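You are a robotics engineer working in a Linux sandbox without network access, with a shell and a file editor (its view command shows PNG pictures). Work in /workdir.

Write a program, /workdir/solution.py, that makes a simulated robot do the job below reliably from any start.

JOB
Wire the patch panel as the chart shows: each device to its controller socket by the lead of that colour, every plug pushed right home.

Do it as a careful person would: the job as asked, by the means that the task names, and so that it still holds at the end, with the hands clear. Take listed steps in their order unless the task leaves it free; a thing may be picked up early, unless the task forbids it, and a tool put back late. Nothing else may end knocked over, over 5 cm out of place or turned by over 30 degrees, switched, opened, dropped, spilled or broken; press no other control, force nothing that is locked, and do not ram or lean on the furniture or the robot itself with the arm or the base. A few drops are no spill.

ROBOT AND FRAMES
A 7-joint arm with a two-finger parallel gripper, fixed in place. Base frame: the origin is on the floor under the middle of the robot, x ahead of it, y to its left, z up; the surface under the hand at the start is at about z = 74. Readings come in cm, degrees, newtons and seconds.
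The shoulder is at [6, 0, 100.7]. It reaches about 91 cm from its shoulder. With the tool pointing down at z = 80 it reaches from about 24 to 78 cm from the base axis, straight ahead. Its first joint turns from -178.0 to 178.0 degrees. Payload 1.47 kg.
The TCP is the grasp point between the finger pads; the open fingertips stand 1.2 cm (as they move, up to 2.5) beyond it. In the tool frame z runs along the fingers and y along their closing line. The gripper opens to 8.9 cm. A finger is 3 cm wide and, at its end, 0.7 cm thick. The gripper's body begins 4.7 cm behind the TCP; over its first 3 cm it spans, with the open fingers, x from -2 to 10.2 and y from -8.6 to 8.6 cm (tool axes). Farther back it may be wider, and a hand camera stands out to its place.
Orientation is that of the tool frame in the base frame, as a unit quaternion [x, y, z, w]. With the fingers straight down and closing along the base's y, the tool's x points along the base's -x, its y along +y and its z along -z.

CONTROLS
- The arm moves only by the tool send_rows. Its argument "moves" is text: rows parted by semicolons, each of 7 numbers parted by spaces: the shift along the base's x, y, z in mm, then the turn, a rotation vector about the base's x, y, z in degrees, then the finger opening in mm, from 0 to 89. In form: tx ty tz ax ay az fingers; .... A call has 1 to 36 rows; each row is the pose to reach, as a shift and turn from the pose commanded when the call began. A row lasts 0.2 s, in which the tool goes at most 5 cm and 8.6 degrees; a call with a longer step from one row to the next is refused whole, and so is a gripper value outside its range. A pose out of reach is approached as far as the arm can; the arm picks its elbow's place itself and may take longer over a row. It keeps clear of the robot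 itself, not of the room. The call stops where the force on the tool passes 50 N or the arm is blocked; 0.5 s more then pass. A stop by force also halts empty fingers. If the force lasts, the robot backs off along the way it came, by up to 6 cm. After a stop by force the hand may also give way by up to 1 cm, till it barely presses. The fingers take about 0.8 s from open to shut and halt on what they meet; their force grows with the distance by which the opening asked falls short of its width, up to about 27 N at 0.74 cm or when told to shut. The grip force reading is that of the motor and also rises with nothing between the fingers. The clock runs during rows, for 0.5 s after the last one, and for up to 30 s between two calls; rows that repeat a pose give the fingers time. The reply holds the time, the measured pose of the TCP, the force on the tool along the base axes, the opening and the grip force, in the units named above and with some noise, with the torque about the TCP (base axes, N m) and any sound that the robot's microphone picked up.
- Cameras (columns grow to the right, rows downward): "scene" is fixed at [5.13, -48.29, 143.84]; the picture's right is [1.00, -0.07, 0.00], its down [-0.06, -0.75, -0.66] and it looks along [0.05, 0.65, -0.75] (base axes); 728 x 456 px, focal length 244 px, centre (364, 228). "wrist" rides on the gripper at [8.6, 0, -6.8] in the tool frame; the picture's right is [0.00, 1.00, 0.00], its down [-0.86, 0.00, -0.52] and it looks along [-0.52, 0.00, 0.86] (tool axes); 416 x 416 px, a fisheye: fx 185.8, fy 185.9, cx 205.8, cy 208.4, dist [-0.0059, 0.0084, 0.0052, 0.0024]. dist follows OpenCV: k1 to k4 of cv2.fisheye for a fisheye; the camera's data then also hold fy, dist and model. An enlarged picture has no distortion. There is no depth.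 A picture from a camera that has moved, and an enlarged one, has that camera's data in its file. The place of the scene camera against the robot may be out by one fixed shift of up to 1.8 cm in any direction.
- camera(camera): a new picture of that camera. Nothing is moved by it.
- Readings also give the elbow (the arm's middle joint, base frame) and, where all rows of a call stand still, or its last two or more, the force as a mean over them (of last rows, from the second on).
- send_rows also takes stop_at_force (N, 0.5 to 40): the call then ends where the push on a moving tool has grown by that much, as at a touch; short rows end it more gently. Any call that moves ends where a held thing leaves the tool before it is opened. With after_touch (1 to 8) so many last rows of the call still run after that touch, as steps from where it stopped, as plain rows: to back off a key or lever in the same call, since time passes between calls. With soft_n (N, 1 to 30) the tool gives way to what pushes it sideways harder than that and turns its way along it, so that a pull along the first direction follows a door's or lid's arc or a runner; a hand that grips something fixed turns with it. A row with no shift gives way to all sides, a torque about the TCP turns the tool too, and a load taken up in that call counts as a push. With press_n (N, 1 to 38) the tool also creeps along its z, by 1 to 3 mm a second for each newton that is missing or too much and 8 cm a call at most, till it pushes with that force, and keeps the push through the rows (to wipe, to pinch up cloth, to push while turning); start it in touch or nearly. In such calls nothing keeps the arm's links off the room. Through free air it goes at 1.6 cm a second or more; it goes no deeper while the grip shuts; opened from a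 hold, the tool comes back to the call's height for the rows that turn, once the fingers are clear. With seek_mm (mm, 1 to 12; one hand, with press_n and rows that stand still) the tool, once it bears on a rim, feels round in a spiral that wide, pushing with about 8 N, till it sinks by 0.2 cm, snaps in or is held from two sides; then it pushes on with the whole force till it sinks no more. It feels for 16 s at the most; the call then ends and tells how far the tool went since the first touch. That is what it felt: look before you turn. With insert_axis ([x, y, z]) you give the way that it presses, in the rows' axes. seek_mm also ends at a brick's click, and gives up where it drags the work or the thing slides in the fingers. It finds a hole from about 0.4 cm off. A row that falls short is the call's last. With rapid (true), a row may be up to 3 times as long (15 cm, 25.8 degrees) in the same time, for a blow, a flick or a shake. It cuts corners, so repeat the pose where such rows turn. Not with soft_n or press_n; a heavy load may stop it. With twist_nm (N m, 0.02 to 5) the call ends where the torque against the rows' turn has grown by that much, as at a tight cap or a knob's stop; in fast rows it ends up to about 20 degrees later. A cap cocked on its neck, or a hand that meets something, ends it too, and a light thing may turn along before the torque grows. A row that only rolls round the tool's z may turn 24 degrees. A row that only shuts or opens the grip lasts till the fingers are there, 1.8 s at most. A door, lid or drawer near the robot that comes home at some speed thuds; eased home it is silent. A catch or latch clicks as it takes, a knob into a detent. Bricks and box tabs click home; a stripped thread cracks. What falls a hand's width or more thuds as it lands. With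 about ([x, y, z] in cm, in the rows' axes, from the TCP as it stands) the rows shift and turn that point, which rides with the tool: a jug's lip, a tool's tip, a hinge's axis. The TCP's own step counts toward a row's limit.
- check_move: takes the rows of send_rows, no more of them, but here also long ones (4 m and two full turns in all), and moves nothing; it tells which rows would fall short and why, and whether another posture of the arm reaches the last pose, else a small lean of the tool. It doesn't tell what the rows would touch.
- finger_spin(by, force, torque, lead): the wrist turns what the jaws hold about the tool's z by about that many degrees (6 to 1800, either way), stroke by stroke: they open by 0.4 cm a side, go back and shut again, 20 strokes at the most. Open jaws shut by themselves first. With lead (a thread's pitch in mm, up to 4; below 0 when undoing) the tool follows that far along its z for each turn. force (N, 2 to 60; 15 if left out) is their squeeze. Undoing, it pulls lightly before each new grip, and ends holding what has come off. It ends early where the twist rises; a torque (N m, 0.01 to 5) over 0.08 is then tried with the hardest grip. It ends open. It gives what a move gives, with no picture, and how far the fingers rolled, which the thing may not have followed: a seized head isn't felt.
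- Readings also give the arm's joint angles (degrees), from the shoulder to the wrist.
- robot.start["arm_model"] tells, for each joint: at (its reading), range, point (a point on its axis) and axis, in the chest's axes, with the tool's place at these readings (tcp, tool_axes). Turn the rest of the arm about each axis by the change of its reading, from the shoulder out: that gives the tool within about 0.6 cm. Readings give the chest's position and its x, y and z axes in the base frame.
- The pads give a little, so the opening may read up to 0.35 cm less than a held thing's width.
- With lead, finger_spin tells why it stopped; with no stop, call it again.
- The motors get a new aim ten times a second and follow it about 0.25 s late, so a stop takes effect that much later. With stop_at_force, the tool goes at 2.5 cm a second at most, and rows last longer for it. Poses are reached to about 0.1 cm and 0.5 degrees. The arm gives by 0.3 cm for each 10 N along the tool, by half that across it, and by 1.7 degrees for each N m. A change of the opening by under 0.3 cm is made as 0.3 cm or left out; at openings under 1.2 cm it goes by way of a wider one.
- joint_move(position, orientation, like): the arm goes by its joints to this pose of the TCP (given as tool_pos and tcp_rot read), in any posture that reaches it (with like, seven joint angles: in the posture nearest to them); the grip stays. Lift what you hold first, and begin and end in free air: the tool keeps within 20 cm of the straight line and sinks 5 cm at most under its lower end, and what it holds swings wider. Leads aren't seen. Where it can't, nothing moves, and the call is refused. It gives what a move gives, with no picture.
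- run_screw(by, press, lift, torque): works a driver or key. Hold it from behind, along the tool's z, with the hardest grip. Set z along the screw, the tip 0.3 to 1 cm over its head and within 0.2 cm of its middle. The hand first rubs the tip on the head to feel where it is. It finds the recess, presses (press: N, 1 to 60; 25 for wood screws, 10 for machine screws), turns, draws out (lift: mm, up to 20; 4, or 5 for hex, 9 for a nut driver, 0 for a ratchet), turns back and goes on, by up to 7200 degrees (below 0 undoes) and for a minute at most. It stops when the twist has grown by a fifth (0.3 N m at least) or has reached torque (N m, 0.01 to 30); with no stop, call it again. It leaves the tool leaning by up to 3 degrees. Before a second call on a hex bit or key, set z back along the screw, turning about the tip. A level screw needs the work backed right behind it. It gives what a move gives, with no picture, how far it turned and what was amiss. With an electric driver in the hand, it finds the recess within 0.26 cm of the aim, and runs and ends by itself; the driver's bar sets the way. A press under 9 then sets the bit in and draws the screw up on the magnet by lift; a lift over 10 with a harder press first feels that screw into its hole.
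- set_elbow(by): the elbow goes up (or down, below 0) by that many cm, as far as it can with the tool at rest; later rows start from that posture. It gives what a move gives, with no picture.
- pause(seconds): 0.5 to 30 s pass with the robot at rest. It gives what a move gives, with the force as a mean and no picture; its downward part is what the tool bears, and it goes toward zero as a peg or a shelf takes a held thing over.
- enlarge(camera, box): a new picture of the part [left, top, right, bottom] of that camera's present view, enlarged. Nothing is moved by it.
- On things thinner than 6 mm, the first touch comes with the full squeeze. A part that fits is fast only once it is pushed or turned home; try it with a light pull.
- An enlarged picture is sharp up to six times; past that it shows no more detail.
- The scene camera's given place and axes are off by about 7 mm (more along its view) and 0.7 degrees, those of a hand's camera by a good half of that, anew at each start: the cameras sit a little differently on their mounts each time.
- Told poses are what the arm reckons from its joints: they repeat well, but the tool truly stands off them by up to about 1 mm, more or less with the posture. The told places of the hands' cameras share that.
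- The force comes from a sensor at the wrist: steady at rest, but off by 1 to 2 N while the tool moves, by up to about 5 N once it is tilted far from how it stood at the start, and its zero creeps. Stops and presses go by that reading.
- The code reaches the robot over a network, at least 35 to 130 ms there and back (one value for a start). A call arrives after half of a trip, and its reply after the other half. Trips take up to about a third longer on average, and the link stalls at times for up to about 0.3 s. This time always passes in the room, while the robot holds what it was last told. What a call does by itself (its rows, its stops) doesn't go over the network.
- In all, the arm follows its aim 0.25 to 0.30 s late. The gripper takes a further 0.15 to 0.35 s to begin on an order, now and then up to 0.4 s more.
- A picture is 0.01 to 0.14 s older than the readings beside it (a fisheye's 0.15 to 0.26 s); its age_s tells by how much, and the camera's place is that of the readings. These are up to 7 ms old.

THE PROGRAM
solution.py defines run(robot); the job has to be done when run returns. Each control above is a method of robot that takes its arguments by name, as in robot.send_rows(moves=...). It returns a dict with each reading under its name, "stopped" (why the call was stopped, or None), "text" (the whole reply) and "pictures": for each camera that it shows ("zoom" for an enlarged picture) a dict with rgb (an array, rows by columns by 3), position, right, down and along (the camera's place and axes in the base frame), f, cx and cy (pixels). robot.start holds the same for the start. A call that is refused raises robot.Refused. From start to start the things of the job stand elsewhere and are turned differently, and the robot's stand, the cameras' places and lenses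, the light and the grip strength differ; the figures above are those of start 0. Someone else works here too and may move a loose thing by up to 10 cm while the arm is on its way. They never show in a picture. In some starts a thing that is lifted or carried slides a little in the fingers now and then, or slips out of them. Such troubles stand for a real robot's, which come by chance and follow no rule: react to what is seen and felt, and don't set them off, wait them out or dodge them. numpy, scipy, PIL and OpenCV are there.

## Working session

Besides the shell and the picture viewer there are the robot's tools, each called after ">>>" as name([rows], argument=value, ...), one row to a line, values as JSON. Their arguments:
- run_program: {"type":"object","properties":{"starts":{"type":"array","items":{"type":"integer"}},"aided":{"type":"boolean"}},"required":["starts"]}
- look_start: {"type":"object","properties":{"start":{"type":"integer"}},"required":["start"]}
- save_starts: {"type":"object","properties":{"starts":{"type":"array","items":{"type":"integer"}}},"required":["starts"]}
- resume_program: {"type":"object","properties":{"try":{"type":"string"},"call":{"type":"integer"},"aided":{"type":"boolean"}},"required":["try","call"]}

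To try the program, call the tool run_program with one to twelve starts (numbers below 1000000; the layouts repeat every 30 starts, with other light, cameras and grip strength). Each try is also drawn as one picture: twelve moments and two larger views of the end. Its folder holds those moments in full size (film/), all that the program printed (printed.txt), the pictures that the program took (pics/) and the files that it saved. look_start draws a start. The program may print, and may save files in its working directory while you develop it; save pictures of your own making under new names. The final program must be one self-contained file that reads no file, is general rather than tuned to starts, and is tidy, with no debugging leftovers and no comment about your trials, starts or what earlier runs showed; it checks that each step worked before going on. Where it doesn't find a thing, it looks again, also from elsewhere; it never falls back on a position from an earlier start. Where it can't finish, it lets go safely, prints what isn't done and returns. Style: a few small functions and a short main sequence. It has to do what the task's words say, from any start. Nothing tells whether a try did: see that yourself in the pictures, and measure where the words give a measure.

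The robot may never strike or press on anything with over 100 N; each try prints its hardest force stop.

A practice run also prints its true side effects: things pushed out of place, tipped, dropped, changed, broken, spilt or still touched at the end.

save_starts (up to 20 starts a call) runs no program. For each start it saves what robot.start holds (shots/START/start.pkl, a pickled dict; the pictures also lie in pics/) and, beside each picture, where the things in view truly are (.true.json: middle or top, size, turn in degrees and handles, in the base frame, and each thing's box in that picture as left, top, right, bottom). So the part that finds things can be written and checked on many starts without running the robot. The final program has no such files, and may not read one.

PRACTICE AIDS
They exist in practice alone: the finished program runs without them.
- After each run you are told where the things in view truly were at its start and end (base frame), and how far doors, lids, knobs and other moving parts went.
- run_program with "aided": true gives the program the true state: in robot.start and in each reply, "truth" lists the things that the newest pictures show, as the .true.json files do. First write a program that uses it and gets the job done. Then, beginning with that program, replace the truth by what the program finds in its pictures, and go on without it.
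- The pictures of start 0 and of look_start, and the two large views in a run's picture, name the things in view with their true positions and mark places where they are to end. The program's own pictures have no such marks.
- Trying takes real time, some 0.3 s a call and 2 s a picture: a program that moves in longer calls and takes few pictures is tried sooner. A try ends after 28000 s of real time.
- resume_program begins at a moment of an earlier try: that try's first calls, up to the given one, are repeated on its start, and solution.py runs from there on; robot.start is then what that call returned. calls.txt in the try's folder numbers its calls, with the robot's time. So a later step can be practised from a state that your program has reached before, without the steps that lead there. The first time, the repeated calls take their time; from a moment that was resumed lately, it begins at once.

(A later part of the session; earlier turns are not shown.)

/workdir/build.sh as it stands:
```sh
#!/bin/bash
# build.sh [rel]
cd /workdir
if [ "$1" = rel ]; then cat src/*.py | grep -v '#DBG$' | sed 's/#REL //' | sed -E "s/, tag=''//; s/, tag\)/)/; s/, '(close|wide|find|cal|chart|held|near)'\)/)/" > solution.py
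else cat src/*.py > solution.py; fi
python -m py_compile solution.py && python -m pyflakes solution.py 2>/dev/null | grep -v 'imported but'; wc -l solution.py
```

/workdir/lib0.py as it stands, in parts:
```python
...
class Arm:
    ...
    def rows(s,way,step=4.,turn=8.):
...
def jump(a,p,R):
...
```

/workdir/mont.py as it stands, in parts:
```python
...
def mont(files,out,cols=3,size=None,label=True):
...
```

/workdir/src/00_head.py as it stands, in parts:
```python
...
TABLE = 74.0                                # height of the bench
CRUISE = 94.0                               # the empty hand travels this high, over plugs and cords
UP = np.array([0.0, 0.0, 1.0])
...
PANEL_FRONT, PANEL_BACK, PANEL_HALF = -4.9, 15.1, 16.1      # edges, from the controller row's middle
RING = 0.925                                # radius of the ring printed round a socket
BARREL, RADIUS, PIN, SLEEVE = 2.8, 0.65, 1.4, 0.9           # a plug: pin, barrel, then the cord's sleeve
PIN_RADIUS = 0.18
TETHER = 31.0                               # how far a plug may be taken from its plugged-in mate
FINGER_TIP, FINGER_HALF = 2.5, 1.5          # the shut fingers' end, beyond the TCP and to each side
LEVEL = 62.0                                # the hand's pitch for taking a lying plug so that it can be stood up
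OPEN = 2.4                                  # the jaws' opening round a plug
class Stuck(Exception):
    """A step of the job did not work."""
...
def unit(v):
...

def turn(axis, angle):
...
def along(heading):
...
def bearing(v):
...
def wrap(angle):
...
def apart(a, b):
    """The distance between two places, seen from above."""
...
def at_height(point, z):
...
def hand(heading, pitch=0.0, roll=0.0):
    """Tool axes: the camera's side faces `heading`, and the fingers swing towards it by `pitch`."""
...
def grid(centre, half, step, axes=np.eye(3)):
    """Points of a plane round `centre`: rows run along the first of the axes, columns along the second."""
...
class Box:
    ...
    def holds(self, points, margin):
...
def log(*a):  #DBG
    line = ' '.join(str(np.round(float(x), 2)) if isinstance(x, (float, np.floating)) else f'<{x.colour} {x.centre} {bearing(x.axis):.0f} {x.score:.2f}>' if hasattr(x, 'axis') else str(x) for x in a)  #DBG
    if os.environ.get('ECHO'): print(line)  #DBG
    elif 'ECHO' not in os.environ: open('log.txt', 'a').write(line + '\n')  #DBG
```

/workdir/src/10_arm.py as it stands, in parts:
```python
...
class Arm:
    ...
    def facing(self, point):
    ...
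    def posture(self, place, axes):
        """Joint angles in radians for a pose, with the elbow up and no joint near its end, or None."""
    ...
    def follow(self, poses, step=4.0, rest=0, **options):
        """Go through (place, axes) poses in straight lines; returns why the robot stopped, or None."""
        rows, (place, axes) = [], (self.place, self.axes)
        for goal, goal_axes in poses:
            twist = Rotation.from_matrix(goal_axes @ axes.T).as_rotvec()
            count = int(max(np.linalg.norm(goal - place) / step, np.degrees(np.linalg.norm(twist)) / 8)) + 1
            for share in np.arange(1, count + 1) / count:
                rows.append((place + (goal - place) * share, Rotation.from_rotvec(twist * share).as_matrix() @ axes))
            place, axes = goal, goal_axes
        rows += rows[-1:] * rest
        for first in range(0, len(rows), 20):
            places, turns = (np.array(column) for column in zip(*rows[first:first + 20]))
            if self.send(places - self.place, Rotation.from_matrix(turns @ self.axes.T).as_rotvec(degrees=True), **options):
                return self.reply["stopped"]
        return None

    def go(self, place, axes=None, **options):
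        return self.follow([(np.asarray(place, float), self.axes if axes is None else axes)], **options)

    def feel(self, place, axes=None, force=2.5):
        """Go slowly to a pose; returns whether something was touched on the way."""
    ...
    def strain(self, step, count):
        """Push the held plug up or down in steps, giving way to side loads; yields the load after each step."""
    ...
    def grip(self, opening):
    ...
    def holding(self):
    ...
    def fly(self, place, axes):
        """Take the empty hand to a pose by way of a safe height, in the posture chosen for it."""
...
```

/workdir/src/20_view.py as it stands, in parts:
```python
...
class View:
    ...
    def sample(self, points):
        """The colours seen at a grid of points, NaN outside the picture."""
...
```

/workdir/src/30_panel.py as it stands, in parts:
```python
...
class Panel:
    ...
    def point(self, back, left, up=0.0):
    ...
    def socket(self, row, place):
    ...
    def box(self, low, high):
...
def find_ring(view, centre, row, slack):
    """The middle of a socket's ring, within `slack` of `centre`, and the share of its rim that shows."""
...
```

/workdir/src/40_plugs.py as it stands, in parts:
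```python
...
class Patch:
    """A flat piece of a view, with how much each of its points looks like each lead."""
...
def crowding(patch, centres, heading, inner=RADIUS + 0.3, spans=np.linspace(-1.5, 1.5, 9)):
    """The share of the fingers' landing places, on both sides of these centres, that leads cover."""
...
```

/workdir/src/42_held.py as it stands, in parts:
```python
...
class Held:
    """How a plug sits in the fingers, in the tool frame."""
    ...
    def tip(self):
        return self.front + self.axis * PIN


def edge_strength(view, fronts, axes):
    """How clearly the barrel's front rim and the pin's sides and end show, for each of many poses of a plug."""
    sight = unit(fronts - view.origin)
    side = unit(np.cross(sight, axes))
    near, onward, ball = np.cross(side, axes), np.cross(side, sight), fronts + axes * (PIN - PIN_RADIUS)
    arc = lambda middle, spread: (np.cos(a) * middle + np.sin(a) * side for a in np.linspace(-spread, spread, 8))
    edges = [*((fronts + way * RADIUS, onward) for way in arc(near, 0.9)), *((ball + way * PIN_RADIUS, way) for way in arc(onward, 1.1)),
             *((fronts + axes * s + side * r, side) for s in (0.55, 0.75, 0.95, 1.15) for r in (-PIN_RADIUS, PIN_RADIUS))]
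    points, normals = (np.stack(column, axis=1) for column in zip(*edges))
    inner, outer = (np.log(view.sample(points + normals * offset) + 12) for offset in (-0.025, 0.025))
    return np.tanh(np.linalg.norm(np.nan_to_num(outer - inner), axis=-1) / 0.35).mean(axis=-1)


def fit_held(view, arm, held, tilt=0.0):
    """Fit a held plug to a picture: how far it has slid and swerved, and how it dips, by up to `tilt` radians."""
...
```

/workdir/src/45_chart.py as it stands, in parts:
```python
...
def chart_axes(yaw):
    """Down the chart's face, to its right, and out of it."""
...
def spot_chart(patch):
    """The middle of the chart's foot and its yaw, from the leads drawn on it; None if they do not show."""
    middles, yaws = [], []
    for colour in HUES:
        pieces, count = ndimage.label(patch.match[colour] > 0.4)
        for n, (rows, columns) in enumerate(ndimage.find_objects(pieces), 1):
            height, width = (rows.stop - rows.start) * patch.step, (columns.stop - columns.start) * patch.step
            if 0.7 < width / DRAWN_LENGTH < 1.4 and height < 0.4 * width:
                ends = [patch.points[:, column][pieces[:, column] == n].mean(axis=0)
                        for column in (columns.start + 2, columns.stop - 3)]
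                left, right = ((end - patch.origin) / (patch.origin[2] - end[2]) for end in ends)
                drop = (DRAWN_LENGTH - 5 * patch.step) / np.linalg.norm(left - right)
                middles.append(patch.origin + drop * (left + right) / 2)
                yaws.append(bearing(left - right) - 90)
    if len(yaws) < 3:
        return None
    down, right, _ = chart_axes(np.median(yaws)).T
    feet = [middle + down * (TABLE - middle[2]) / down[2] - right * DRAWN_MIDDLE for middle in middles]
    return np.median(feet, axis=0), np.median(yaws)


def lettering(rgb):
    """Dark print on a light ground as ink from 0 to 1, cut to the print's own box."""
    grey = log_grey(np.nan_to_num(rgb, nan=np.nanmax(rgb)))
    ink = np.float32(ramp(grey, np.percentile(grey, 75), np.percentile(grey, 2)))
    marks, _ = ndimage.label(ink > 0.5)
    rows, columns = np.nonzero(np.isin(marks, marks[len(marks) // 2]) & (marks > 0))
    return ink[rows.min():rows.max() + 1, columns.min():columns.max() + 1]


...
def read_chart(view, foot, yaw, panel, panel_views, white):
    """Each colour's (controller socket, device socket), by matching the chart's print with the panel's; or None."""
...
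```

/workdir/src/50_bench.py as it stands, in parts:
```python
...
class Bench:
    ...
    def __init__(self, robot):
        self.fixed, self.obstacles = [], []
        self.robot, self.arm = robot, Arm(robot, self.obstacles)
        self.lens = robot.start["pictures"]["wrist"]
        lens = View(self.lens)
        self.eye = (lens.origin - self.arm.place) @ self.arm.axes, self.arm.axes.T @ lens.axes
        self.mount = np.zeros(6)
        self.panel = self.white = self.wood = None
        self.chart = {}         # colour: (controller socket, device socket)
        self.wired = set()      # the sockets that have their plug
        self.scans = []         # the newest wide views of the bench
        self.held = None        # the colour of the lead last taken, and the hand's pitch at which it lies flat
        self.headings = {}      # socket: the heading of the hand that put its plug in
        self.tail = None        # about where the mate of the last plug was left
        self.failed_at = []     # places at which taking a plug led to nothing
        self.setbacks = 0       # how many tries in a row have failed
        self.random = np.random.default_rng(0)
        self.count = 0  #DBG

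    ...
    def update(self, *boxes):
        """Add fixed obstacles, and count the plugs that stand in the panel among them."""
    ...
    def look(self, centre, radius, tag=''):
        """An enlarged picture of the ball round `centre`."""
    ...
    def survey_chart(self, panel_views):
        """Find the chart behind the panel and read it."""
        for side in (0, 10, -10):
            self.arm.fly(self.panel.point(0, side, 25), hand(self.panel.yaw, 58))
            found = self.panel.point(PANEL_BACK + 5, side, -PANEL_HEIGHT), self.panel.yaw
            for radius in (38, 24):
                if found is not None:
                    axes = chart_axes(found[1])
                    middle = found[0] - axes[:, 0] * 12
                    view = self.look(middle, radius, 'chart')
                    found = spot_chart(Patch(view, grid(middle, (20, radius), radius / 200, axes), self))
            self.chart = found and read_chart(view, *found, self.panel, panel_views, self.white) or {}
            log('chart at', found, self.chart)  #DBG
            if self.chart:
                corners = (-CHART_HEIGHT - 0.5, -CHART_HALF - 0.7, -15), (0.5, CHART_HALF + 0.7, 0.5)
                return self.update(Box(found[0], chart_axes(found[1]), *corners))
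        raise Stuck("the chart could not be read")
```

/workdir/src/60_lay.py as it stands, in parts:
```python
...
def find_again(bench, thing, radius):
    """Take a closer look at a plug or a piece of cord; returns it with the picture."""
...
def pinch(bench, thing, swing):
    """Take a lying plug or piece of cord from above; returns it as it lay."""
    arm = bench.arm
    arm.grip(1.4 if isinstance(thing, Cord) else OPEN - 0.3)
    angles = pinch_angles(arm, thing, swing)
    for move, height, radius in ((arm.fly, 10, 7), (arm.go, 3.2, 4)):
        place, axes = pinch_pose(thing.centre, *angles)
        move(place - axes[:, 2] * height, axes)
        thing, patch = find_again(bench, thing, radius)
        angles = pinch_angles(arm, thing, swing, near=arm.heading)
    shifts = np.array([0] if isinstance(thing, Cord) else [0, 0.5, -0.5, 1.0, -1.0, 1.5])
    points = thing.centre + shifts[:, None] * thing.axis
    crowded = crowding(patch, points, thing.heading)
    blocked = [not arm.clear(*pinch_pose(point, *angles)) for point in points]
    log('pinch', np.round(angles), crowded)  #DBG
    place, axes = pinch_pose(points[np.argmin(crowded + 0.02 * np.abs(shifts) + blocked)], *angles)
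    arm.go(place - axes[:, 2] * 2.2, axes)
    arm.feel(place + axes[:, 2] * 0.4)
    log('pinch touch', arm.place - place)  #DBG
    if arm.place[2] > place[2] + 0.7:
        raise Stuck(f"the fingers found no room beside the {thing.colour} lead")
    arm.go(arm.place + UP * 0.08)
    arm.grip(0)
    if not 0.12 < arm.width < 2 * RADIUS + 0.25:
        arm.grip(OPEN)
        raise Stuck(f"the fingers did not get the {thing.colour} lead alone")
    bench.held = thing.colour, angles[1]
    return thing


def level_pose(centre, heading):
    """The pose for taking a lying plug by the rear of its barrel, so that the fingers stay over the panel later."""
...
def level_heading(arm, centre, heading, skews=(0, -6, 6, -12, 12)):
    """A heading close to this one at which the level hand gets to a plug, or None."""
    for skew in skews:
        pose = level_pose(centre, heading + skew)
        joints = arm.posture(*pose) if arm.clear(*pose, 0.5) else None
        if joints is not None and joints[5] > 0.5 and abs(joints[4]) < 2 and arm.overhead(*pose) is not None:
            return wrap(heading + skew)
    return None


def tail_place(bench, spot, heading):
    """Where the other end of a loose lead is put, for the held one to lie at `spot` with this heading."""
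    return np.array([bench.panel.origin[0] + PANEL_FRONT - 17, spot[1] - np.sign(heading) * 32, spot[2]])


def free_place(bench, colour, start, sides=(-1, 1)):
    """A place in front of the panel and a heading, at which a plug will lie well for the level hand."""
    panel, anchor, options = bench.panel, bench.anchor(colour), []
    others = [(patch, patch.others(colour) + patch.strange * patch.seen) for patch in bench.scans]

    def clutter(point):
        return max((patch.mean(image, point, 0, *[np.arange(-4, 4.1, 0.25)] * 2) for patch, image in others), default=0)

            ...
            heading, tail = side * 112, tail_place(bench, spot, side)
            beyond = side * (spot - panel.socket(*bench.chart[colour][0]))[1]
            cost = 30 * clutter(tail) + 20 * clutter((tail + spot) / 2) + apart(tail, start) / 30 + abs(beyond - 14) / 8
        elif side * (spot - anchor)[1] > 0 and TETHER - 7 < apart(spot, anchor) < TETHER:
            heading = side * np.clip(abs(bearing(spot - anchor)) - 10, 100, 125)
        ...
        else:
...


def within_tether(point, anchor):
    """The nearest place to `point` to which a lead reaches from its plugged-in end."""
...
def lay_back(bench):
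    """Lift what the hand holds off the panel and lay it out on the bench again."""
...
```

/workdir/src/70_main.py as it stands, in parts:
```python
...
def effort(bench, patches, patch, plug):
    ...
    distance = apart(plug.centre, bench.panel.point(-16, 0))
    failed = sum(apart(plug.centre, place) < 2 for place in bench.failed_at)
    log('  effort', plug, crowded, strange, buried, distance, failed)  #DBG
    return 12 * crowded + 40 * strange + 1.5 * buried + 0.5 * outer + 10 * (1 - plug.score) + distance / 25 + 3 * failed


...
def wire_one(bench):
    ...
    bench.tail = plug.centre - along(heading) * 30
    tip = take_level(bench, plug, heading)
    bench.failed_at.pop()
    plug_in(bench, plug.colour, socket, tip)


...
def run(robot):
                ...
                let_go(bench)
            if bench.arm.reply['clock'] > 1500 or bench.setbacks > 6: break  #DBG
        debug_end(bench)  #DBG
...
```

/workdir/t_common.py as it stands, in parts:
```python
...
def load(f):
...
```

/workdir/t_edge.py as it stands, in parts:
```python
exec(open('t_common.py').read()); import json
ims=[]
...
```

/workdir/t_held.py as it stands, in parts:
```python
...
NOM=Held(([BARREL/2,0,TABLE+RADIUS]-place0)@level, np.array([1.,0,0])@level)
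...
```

```bash
cd /workdir && cat > t_top.py <<'EOF'
import sys; exec(open('t_common.py').read())
# top views of the panel, one per number of wired plugs
ims=[]
for run in sys.argv[1:]:
    seen=set()
    for f in sorted(glob.glob(f'runs/{run}/v*_wide.pkl')+glob.glob(f'runs/{run}/v*_end.pkl')):
        d,b,v=load(f); n=len(b.wired)
        if n==0 or n%2 or n in seen or apart(d['centre'],b.panel.origin)>16: continue
        seen.add(n); im=np.uint8(np.nan_to_num(v.sample(grid(b.panel.point(2,0,1),(15,20),.1)))[::-1,::-1,::-1]); im=np.uint8(255*(im/255.)**.75)
        cv2.putText(im,f'{run[4:]} {os.path.basename(f)[1:4]} n{n}',(4,290),0,.6,(255,0,255),2); ims.append(im)
mont(ims,'v/m.jpg',5,390)
EOF
python t_top.py 016_start0 016_start1 016_start3
```

```text
(no output)
```

View /workdir/v/m.jpg

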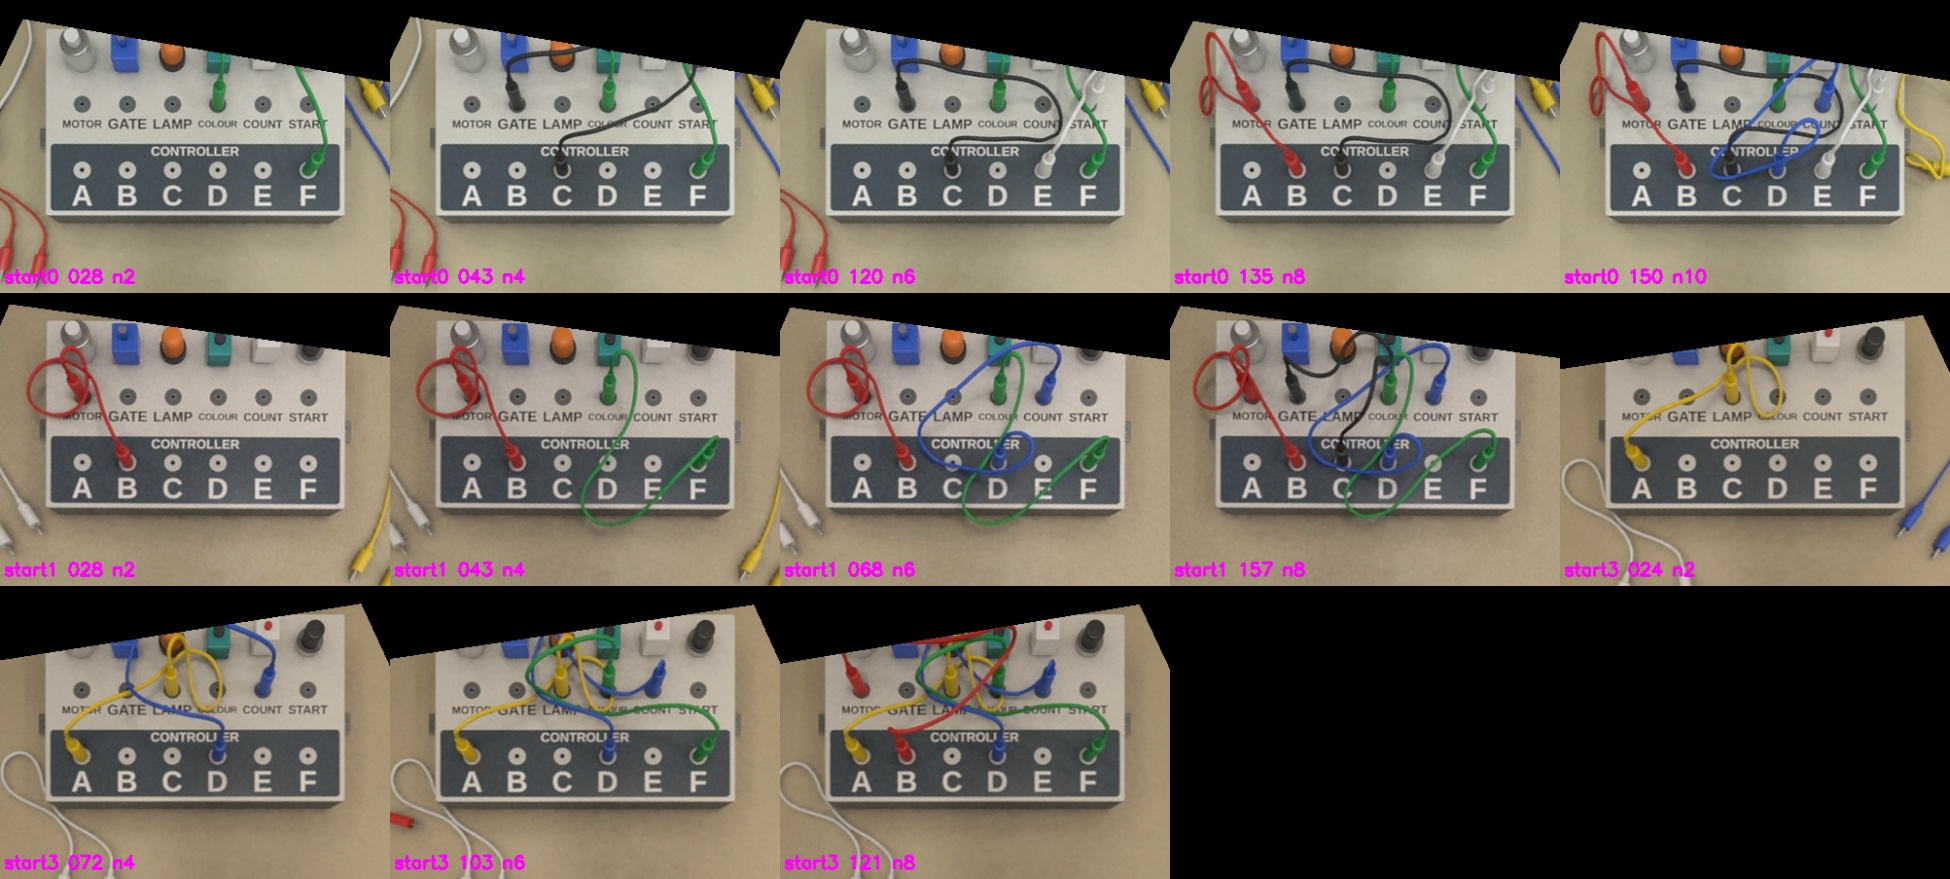

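```bash
cd /workdir && cat > t_chart.py <<'EOF'
import sys; exec(open('t_common.py').read())
ims=[]
for run in sys.argv[1:]:
    for f in sorted(glob.glob(f'runs/{run}/v*_chart.pkl'))[:2]:
        d,b,v=load(f); r=d['radius']; axes=chart_axes(b.panel.yaw)
        p=Patch(v,grid(d['centre'],(20,r),r/200,axes),b); print(f,r,spot_chart(p))
        im=np.uint8(np.nan_to_num(v.sample(p.points))[...,::-1]); m=np.dstack([p.match['blue']+0,p.match['green']+p.match['yellow'],p.match['red']+p.match['yellow']])
        ims+=[im,np.uint8(np.clip(m,0,1)*255)]
mont(ims,'v/m.jpg',4,480)
EOF
python t_chart.py 016_start6 016_start13 016_start1
```

```text
runs/016_start6/v007_chart.pkl 38 None
runs/016_start6/v008_chart.pkl 38 None
runs/016_start13/v007_chart.pkl 38 None
runs/016_start13/v008_chart.pkl 38 None
runs/016_start1/v007_chart.pkl 38 (array([78.76,  7.57, 74.  ]), -1.7895075431248415)
runs/016_start1/v008_chart.pkl 24 (array([78.66,  7.56, 74.  ]), -1.9136711893888787)
```

View /workdir/v/m.jpg

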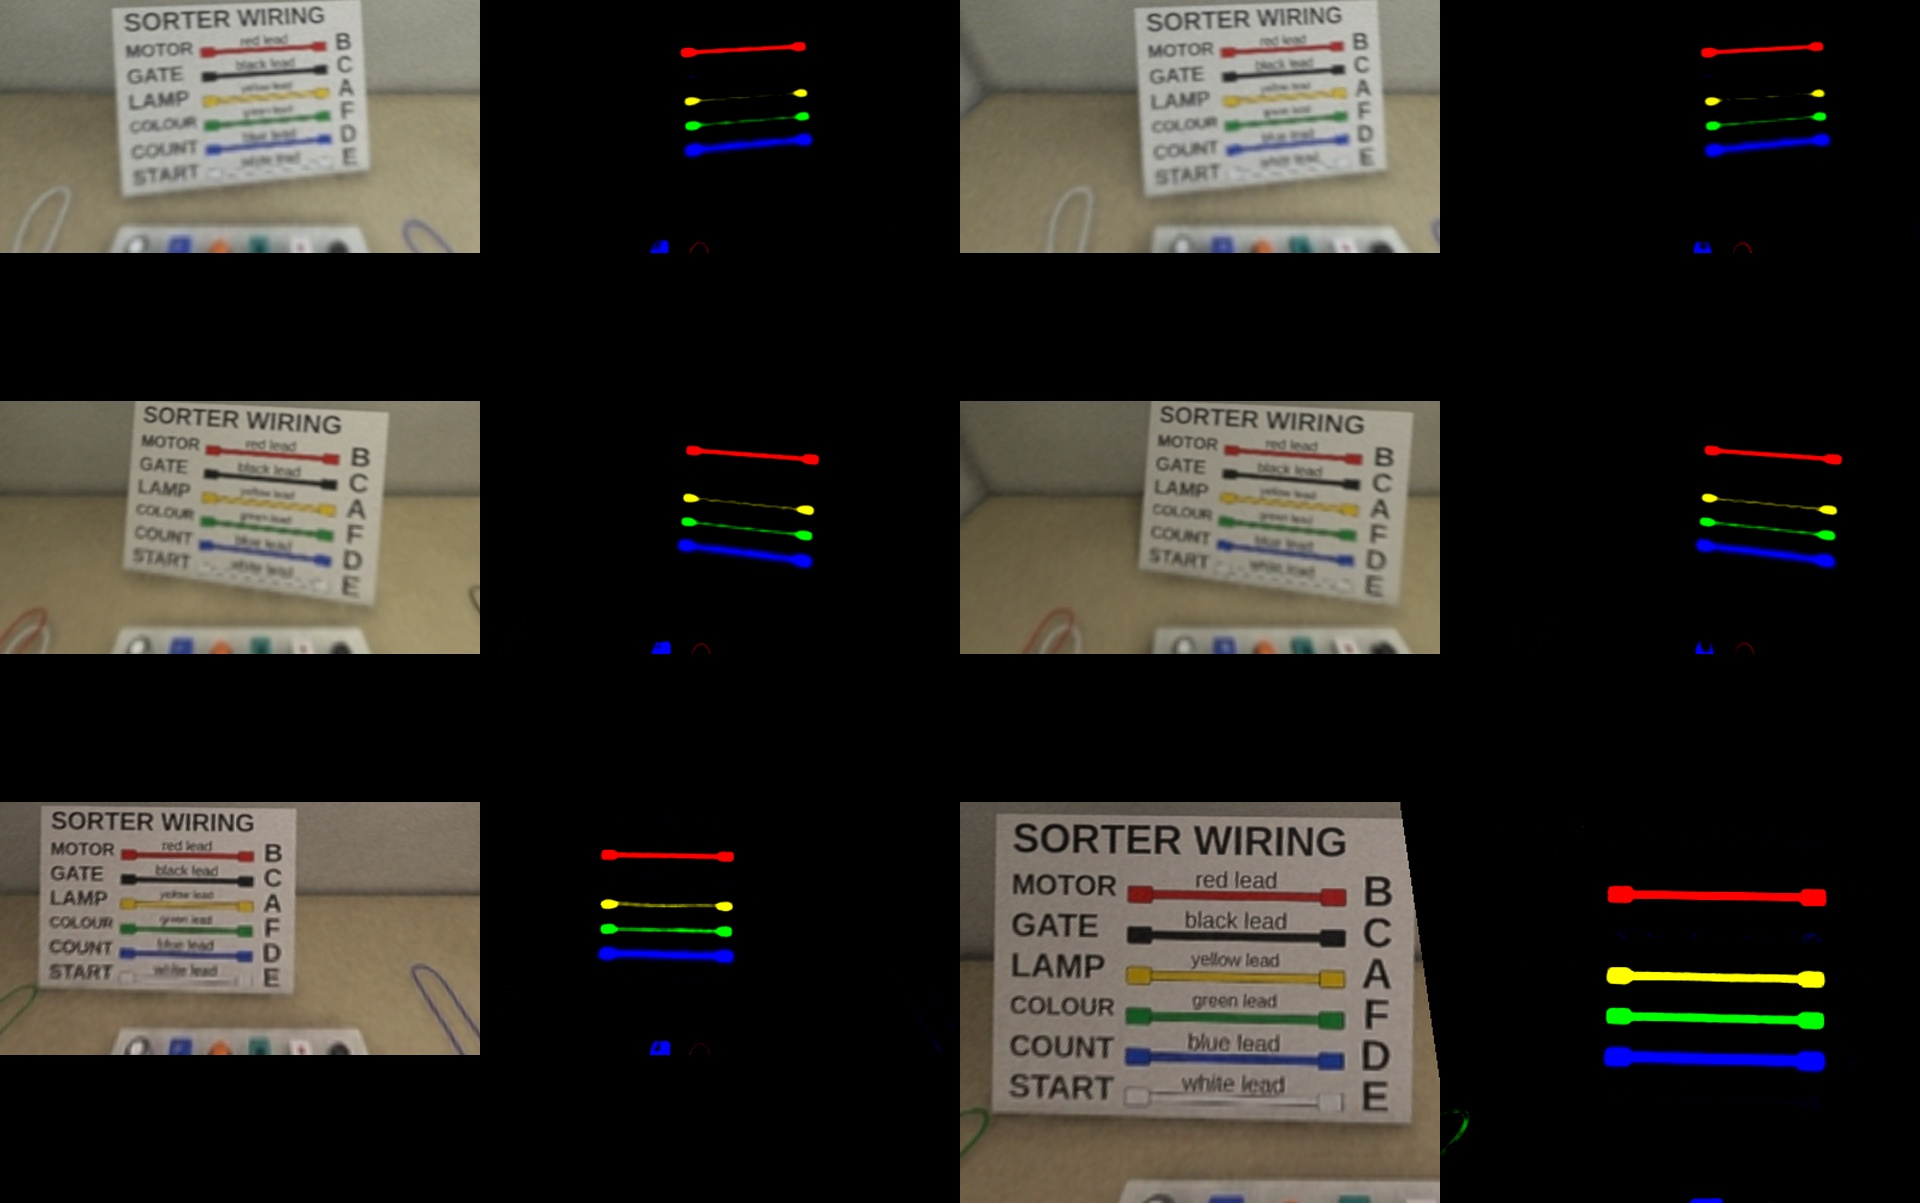

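```bash
cd /workdir && cat > src/65_plug_in.py <<'EOF'
# ---------------------------------------------------------------- plugging in

def ready(bench, plug, patch):
    """The heading at which the level hand can take a plug just where it lies, or None."""
    crowded = crowding(patch, plug.centre, plug.heading, RADIUS + 0.35, np.linspace(-2.2, 0.4, 9))
    heading = level_heading(bench.arm, plug.centre, plug.heading) if crowded < 0.08 + 0.02 * bench.setbacks else None
    log('ready', plug, crowded, heading)  #DBG
    return heading


def take_level(bench, plug, heading):
    """Take a lying plug by the rear of its barrel with the level hand; returns how it sits in the fingers."""
    arm = bench.arm
    arm.grip(OPEN)
    place, axes = level_pose(plug.centre, heading)
    arm.fly(place + UP * 3.5, axes)
    for _ in range(3):
        plug, patch = find_again(bench, plug, 4.5)
        heading = ready(bench, plug, patch)
        if heading is None:
            break
        place, axes = level_pose(plug.centre, heading)
        arm.go(place + UP * 2, axes)
        arm.feel(place - UP * 0.3)
        log('level touch', arm.place - place)  #DBG
        if arm.place[2] < place[2] + 0.2:
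            arm.go(at_height(place, arm.place[2] + 0.06), axes)
            arm.grip(0)
            bench.carried = plug.colour, LEVEL
            front = plug.centre + along(heading) * BARREL / 2
            lying = Held((front - arm.place) @ arm.axes, along(heading) @ arm.axes)
            held = fit_held(bench.look(front, 3, 'held'), arm, lying, tilt=0.42)
            log('held', arm.width, held)  #DBG
            if abs(arm.width - 2 * RADIUS) < 0.1 and held.score > 0.55 and 0.35 < held.standoff < 1.6:
                return held
            arm.grip(OPEN)
        arm.go(arm.place + UP * 3.5, rest=1)
    raise Stuck(f"the {plug.colour} plug could not be taken straight")


def stand_up(bench, colour, socket, held):
    """Lift the held plug, turn its pin down and bring it over its socket.

    A lead's first plug comes in low from the front, which leaves its mate on the bench.  The second comes
    from high up behind the socket, which lays the slack of the cord there and not under the plug.
    """
    arm, anchor, target = bench.arm, bench.anchor(colour), bench.panel.socket(*socket)
    if anchor is None:
        low = (held.upright(target + offset, np.sign(arm.heading) * 118) for offset in ([-10, 0, 3.5], UP * 1.8))
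        stopped = arm.follow([(arm.place + UP * 7, arm.axes), *low], step=3)
    else:
        heading = np.copysign(130, (target - anchor)[1]) * (-1) ** (bench.setbacks // 2)
        behind, leaning = -along(heading), hand(heading, -15)
        lift = [(within_tether(arm.place + UP * 10, anchor), arm.axes),
                arm.leaning(anchor + [-9, 0, 18], 0.4 * (arm.heading + heading), 20)]
        sweep = [(anchor + behind * 12 + UP * 23, hand(0.7 * heading))]
        drop = [(target + behind * 9 + UP * 9 - leaning @ held.tip, leaning), held.upright(target + UP * 5.5, heading)]
        stopped = arm.follow(lift, step=3) or arm.follow(sweep, step=1, stop_at_force=5) or arm.follow(drop, step=3)
    if stopped or not arm.holding():
        raise Stuck(f"the {colour} plug did not get to its socket")


def look_at_pin(bench, held, socket, standing=False):
    """See how the plug sits in the fingers now; a pin that stands on the panel also shows how far off it is."""
    arm, target = bench.arm, bench.panel.socket(*socket)
    view = bench.look(target + UP * 0.7, 3, 'miss' if standing else 'near')  #DBG
    #REL view = bench.look(target + UP * 0.7, 3)
    seen = fit_held(view, arm, held)
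    ring, share = find_ring(view, target, socket[0], 0.3)
    log('pin', socket, seen, 'ring', (ring - target)[:2], share)  #DBG
    if seen.score < 0.6:
        return held
    if not standing:
        return seen
    ray = arm.place + arm.axes @ (seen.tip - seen.axis * PIN_RADIUS) - view.origin
    ball = view.origin + ray * (target[2] + PIN_RADIUS - view.origin[2]) / ray[2] - (ring - target) * (share > 0.6)
    tip = (at_height(ball, target[2]) - arm.place) @ arm.axes
    axis = unit(tip - seen.front + seen.axis * BARREL * 0.75)
    log('contact', (ball - target) @ turn("z", arm.heading), Held(tip - axis * PIN, axis))  #DBG
    return Held(tip - axis * PIN, axis)


def wipe(bench, held, target, sense):
    """Circle the pin round a socket as widely as there is room, to push away a cord that lies there."""
    arm, angles = bench.arm, np.arange(0, 720, 20)
    place, axes = held.upright(target + UP * 0.15, arm.heading)

    def free(shift):
        return arm.clear(place + shift, axes) and not any(box.holds(target + shift + UP * 2, 1) for box in bench.obstacles)

    rooms = [next((r - 0.3 for r in np.arange(0.9, 4.2, 0.3) if not free(along(sense * a) * r)), 4) for a in angles[:18]]
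    radii = np.minimum(np.tile(ndimage.minimum_filter1d(rooms, 3, mode="wrap"), 2), 0.3 + angles / 90)
    log('wipe', radii[18:])  #DBG
    circle = [(place + along(sense * angle) * radius, axes) for angle, radius in zip(angles, radii)]
    arm.follow([(place, axes), *circle, (place, axes)], step=1, stop_at_force=4)
    arm.go(arm.place + UP * 0.8)


def push_home(arm, held, target):
    """Push the held plug down at `target`; returns how deep its pin went, and whether it went right home.

    A plug that goes home snaps: it is heard, it jumps in, and the load on it drops.  On a cord it does not jump.
    """
    depth = lambda: (target - arm.place - arm.axes @ held.tip)[2]
    arm.go(*held.upright(at_height(target, target[2] + max(-depth(), 0.3)), arm.heading))
    arm.feel(*held.upright(target - UP * 0.9, arm.heading), force=2)
    heard, jumped, before = False, False, (0, depth())
    trace = []  #DBG
    for load in arm.strain(-0.2, 20):
        trace.append(f'{depth():.2f}:{load:.0f}' + '*' * ("snap" in str(arm.reply.get("heard"))))  #DBG
        heard = heard or "snap" in str(arm.reply.get("heard"))
        jumped = jumped or before[0] > max(9, load + 0.8) and depth() > before[1] + 0.18
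        before = load, depth()
        if load > (11 if heard else np.interp(depth(), (0.25, 0.5, 0.75), (6, 9, 19))):
            break
    log('SEAT', heard, jumped, *trace)  #DBG
    return depth(), heard and jumped and depth() > 1.1


def draw_out(arm, lift):
    """Lift the held plug by this much, out of a socket."""
    clear = arm.place[2] + lift
    for _ in arm.strain(0.3, 12):
        if arm.place[2] > clear - 0.6:
            break
    arm.go(at_height(arm.place, clear))


def leave_panel(arm):
    """Let go and back away, without taking a cord along."""
    arm.grip(OPEN)
    start, back = arm.place - arm.axes[:, 2] * 3.5, -along(arm.heading)
    for aside in (0, 0, 2.5, 5, -3):
        clear = start + back * aside
        if not arm.follow([(clear, arm.axes), (at_height(clear, CRUISE), arm.axes)], step=0.5, stop_at_force=3.5):
            return
        log('SNAG', aside, arm.place - start)  #DBG


def plug_in(bench, colour, socket, held):
    """Put the held plug into its socket and push it home."""
    arm, target = bench.arm, bench.panel.socket(*socket)
    stand_up(bench, colour, socket, held)
    arm.feel(*held.upright(target + UP, arm.heading), force=4)
    held, misses, wipes = look_at_pin(bench, held, socket), 0, 0
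    while misses < 6 and wipes < 3 and arm.holding() and 0.15 < held.standoff < 2 and (arm.axes @ held.axis)[2] < -0.9:
        depth, home = push_home(arm, held, target + along(140 * misses) * 0.15 * (misses > 2))
        if home:
            bench.wired[socket] = arm.place, arm.axes
            bench.update()
            return leave_panel(arm)
        if -0.45 < depth < 0.45:
            held, misses = look_at_pin(bench, held, socket, standing=True), misses + 1
        else: bench.look(target + UP, 3.5, 'jam')  #DBG
        draw_out(arm, max(depth, 0) + 0.8)
        if abs(depth) >= 0.45 or misses % 2 == 0:
            wipe(bench, held, target, (-1) ** wipes)
            held, wipes = look_at_pin(bench, held, socket), wipes + 1
    raise Stuck(f"the {colour} plug did not go home")


def unplug(bench, colour, socket):
    """Draw a plug out of its socket and lay its lead out afresh."""
    arm, (place, axes) = bench.arm, bench.wired.pop(socket)
    bench.update()
    arm.grip(OPEN)
    arm.fly(place - axes[:, 2] * 6, axes)
    arm.feel(place, force=5)
    arm.grip(0)
    log('UNPLUG', socket, arm.place - place, arm.width)  #DBG
    if arm.holding():
        bench.carried = colour, LEVEL
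        draw_out(arm, PIN + 1)
    if not arm.holding():
        raise Stuck(f"the {colour} plug could not be drawn out")
    lay_back(bench)


EOF
python - <<'EOF'
def sub(f,a,b,n=1):
    s=open('/workdir/src/'+f).read(); assert a in s,(f,a); open('/workdir/src/'+f,'w').write(s.replace(a,b))
sub('42_held.py','''        return self.front + self.axis * PIN

''','''        return self.front + self.axis * PIN

    @property
    def standoff(self):
        """How far the barrel stands out beyond the fingers."""
        return min((self.front - [x, 0, FINGER_TIP]) @ self.axis for x in (-FINGER_HALF, FINGER_HALF))

    def upright(self, point, heading):
        """The hand's pose in which the plug stands upright with its tip at `point`."""
        axes = hand(heading, LEVEL - 90)
        axes = Rotation.from_rotvec(np.cross(axes @ self.axis, -UP)).as_matrix() @ axes
        return point - axes @ self.tip, axes

    def __str__(self):  #DBG
        a = hand(0, LEVEL) @ self.axis; return f'<off{self.standoff:.2f} y{self.tip[1]:.2f} p{-np.degrees(np.arcsin(a[2])):.0f} w{np.degrees(np.arcsin(a[1])):.0f} sc{self.score:.2f}>'  #DBG

''')
sub('00_head.py',"if hasattr(x, 'axis')","if hasattr(x, 'colour')")
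sub('00_head.py',"RING = 0.925                                # radius of the ring printed round a socket","RING, PIN_RADIUS = 0.925, 0.18              # radii of the ring printed round a socket, and of a plug's pin")
sub('00_head.py',"PIN_RADIUS = 0.18\n","")
sub('50_bench.py',"        self.wired = set()      # the sockets that have their plug\n","        self.wired = {}         # socket that has its plug: the pose in which the hand left it\n")
sub('50_bench.py',"        self.held = None        # the colour","        self.carried = None     # the colour")
sub('50_bench.py',"        self.headings = {}      # socket: the heading of the hand that put its plug in\n","")
sub('50_bench.py','''            for radius in (38, 24):
                if found is not None:
                    axes = chart_axes(found[1])
                    middle = found[0] - axes[:, 0] * 12
                    view = self.look(middle, radius, 'chart')
                    found = spot_chart(Patch(view, grid(middle, (20, radius), radius / 200, axes), self))
            self.chart = found and read_chart(view, *found, self.panel, panel_views, self.white) or {}
''','''            for radius in (38, 25, 24):
                axes = chart_axes(found[1])
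                middle = found[0] - axes[:, 0] * 12
                view = self.look(middle, radius, 'chart')
                found = spot_chart(Patch(view, grid(middle, (20, radius), radius / 200, axes), self)) or found
            self.chart = read_chart(view, *found, self.panel, panel_views, self.white)
''')
sub('45_chart.py',"if len(yaws) < 3:","if len(yaws) < 2:")
sub('45_chart.py',"    return ink[rows.min():rows.max() + 1, columns.min():columns.max() + 1]","    return ink[rows.min():rows.max() + 1, columns.min():columns.max() + 1] if len(rows) > 50 else ink")
sub('60_lay.py',"bench.held","bench.carried")
sub('60_lay.py',"[0, 0.5, -0.5, 1.0, -1.0, 1.5]","[0, 0.5, -0.5, 1.0, -1.0, 1.5, -1.5, -2.0]")
sub('60_lay.py',"np.argmin(crowded + 0.02 * np.abs(shifts) + blocked)","np.argmin(crowded + 0.015 * np.abs(shifts) + blocked + doubt)")
sub('60_lay.py',"    log('pinch', np.round(angles), crowded)  #DBG","    doubt = 0.02 * bench.setbacks * bench.random.random(len(points))\n    log('pinch', np.round(angles), crowded)  #DBG")
sub('60_lay.py',"""        pose = level_pose(centre, heading + skew)
        joints = arm.posture(*pose) if arm.clear(*pose, 0.5) else None
""","""        pose, sideways = level_pose(centre, heading + skew), wrap(heading + skew)
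        handy = 55 < abs(sideways) < 150 and abs(arm.facing(centre) - sideways) < 160 and arm.clear(*pose, 0.5)
        joints = arm.posture(*pose) if handy else None
""")
sub('60_lay.py',"            return wrap(heading + skew)","            return sideways")
sub('60_lay.py',"PANEL_FRONT - 17","PANEL_FRONT - 16")
sub('60_lay.py',"""            beyond = side * (spot - panel.socket(*bench.chart[colour][0]))[1]
            cost = 30 * clutter(tail) + 20 * clutter((tail + spot) / 2) + apart(tail, start) / 30 + abs(beyond - 14) / 8
""","""            socket = at_height(panel.socket(*bench.chart[colour][0]), spot[2])
            dragged = socket + unit(tail - socket) * min(apart(tail, socket), TETHER - 5)
            cost = 20 * clutter(tail) + 40 * clutter(dragged) + 20 * clutter((tail + spot) / 2)
            cost += apart(tail, start) / 30 + abs(side * (spot - socket)[1] - 14) / 8
""")
sub('60_lay.py',"""    arm.grip(OPEN)
    arm.go(arm.place + UP * 10, rest=1)
""","""    arm.grip(2.5 * OPEN)
    arm.go(arm.place + UP * 10, step=2, rest=1)
    arm.grip(OPEN)
""")
sub('10_arm.py','''                return self.reply["stopped"]
        return None
''','''                return self.reply["stopped"]
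            if np.linalg.norm(self.place - places[-1]) > 2 or Rotation.from_matrix(turns[-1] @ self.axes.T).magnitude() > 0.12:
                log('SHORT', self.place - places[-1], np.degrees(Rotation.from_matrix(turns[-1] @ self.axes.T).magnitude()))  #DBG
                return "the arm fell short"
        return None
''')
sub('70_main.py','''    tip = take_level(bench, plug, heading)
    bench.failed_at.pop()
    plug_in(bench, plug.colour, socket, tip)''','''    held = take_level(bench, plug, heading)
    bench.failed_at.pop()
    plug_in(bench, plug.colour, socket, held)''')
sub('70_main.py','''    failed = sum(''','''    in_the_way = abs(plug.centre - bench.panel.origin)[1] < 26 and plug.centre[0] < bench.panel.origin[0] - 7
    failed = sum(''')
sub('70_main.py',"    return 12 * crowded + 40 * strange + 1.5 * buried + 0.5 * outer + 10 * (1 - plug.score) + distance / 25 + 3 * failed",
"    doubt = 40 * strange + 10 * (1 - plug.score) + 3 * failed\n    return doubt + 12 * crowded + 2.5 * buried + 0.5 * outer + distance / 25 - 2 * in_the_way * (plug.score > 0.8)")
sub('70_main.py',"> 1500 or bench.setbacks > 6","> 2400 or bench.setbacks > 8")
EOF
./build.sh; cat > t_con.py <<'EOF'
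exec(open('t_held.py').read().split("if __name__")[0])
for run,hn,ms,sock in (('016_start0',16,(18,20,21),(0,5)),('016_start0',103,(105,107),(1,5)),('016_start1',16,(18,),(0,1)),('016_start1',23,(25,),(1,0)),('016_start3',128,(130,132),(0,2)),('016_start8',66,(68,70,71,72),(0,4)),('016_start1',198,(200,202,203),(0,4))):
    d,b,v=load(f"runs/{run}/v{hn:03d}_held.pkl"); arm=NS(place=d['tool'][0],axes=d['tool'][1])
    h=fit_held(v,arm,Held((at_height(arm.place+arm.axes@NOM.front,TABLE+RADIUS)-arm.place)@arm.axes,NOM.axis),.42); print(run,hn,h)
    for m in ms:
        d,b,v=load(glob.glob(f"runs/{run}/v{m:03d}_*.pkl")[0]); b.arm=NS(place=d['tool'][0],axes=d['tool'][1],heading=bearing(np.cross(UP,d['tool'][1][:,1]))); b.look=lambda *a:v
        look_at_pin(b,h,sock,True)
EOF
python t_con.py; python t_chart.py 016_start6 016_start13
```

```text
1327 solution.py
016_start0 16 <off0.63 y0.04 p1 w-2 sc0.74>
pin (0, 5) <off0.54 y0.01 p1 w0 sc0.72> ring [ 0.03 -0.03] 0.97
contact [0.14 0.04 0.18] <off0.39 y0.05 p-1 w-1 sc0.00>
pin (0, 5) <off0.54 y0.01 p1 w0 sc0.69> ring [ 0.03 -0.02] 0.97
contact [0.16 0.12 0.18] <off0.41 y0.05 p-1 w-1 sc0.00>
pin (0, 5) <off0.52 y0.03 p1 w-1 sc0.74> ring [ 0.04 -0.02] 0.95
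contact [0.35 0.01 0.18] <off0.43 y0.07 p-0 w-1 sc0.00>
016_start0 103 <off1.32 y-0.25 p18 w2 sc0.72>
pin (1, 5) <off1.29 y-0.02 p18 w-0 sc0.83> ring [-0.02 -0.04] 0.95
contact [-0.3   0.04  0.18] <off1.14 y-0.01 p16 w-0 sc0.00>
pin (1, 5) <off1.21 y-0.04 p18 w1 sc0.87> ring [0.04 0.  ] 0.95
contact [-0.28  0.07  0.18] <off1.20 y-0.00 p17 w0 sc0.00>
016_start1 16 <off0.69 y0.00 p1 w2 sc0.76>
pin (0, 1) <off0.71 y-0.01 p1 w-1 sc0.79> ring [-0.06 -0.05] 0.97
contact [0.1  0.05 0.18] <off0.54 y-0.04 p-1 w-0 sc0.00>
016_start1 23 <off0.68 y-0.09 p1 w2 sc0.75>
pin (1, 0) <off0.55 y-0.03 p1 w1 sc0.83> ring [-0.17  0.07] 0.83
contact [ 0.4  -0.05  0.18] <off0.32 y0.06 p-1 w-1 sc0.00>
016_start3 128 <off0.91 y-0.05 p13 w0 sc0.78>
pin (0, 2) <off0.77 y-0.06 p13 w-1 sc0.88> ring [ 0.04 -0.07] 0.95
contact [-0.18  0.09  0.18] <off0.78 y-0.06 p13 w-1 sc0.00>
pin (0, 2) <off0.77 y-0.06 p13 w0 sc0.87> ring [ 0.02 -0.01] 0.95
contact [-0.22  0.17  0.18] <off0.78 y-0.08 p13 w0 sc0.00>
016_start8 66 <off0.77 y0.44 p1 w-6 sc0.70>
pin (0, 4) <off0.71 y0.16 p1 w-2 sc0.69> ring [0.03 0.04] 0.95
contact [ 0.   -0.28  0.18] <off0.72 y0.11 p1 w-1 sc0.00>
pin (0, 4) <off0.69 y0.05 p1 w-1 sc0.68> ring [0.02 0.  ] 0.95
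contact [ 0.08 -0.11  0.18] <off0.65 y0.03 p0 w-0 sc0.00>
pin (0, 4) <off0.70 y-0.05 p1 w2 sc0.59> ring [ 0. -0.] 0.95
pin (0, 4) <off0.66 y-0.07 p1 w5 sc0.54> ring [-0.  0.] 0.95
016_start1 198 <off0.62 y0.01 p1 w0 sc0.80>
pin (0, 4) <off0.90 y0.16 p1 w-6 sc0.60> ring [-0.05  0.04] 0.72
contact [ 0.93 -0.21  0.18] <off0.03 y0.15 p-14 w-7 sc0.00>
pin (0, 4) <off0.66 y0.01 p1 w1 sc0.64> ring [-0.06  0.04] 0.53
contact [ 0.69 -0.06  0.18] <off0.19 y0.01 p-7 w1 sc0.00>
pin (0, 4) <off0.48 y0.04 p1 w1 sc0.68> ring [-0.05  0.05] 0.68
contact [ 0.35 -0.04  0.18] <off0.39 y0.06 p0 w0 sc0.00>
runs/016_start6/v007_chart.pkl 38 (array([75.  ,  7.98, 74.  ]), 6.117156767218816)
runs/016_start6/v008_chart.pkl 38 (array([75.29,  7.74, 74.  ]), 6.153685321276676)
runs/016_start13/v007_chart.pkl 38 (array([74.22,  5.13, 74.  ]), -8.935544853972452)
runs/016_start13/v008_chart.pkl 38 (array([74.25,  5.06, 74.  ]), -8.806171984916297)
```

```bash
cd /workdir && sed -i 's/if seen.score < 0.6:/if seen.score < 0.65:/' src/65_plug_in.py && ./build.sh
```

```text
1327 solution.py
```

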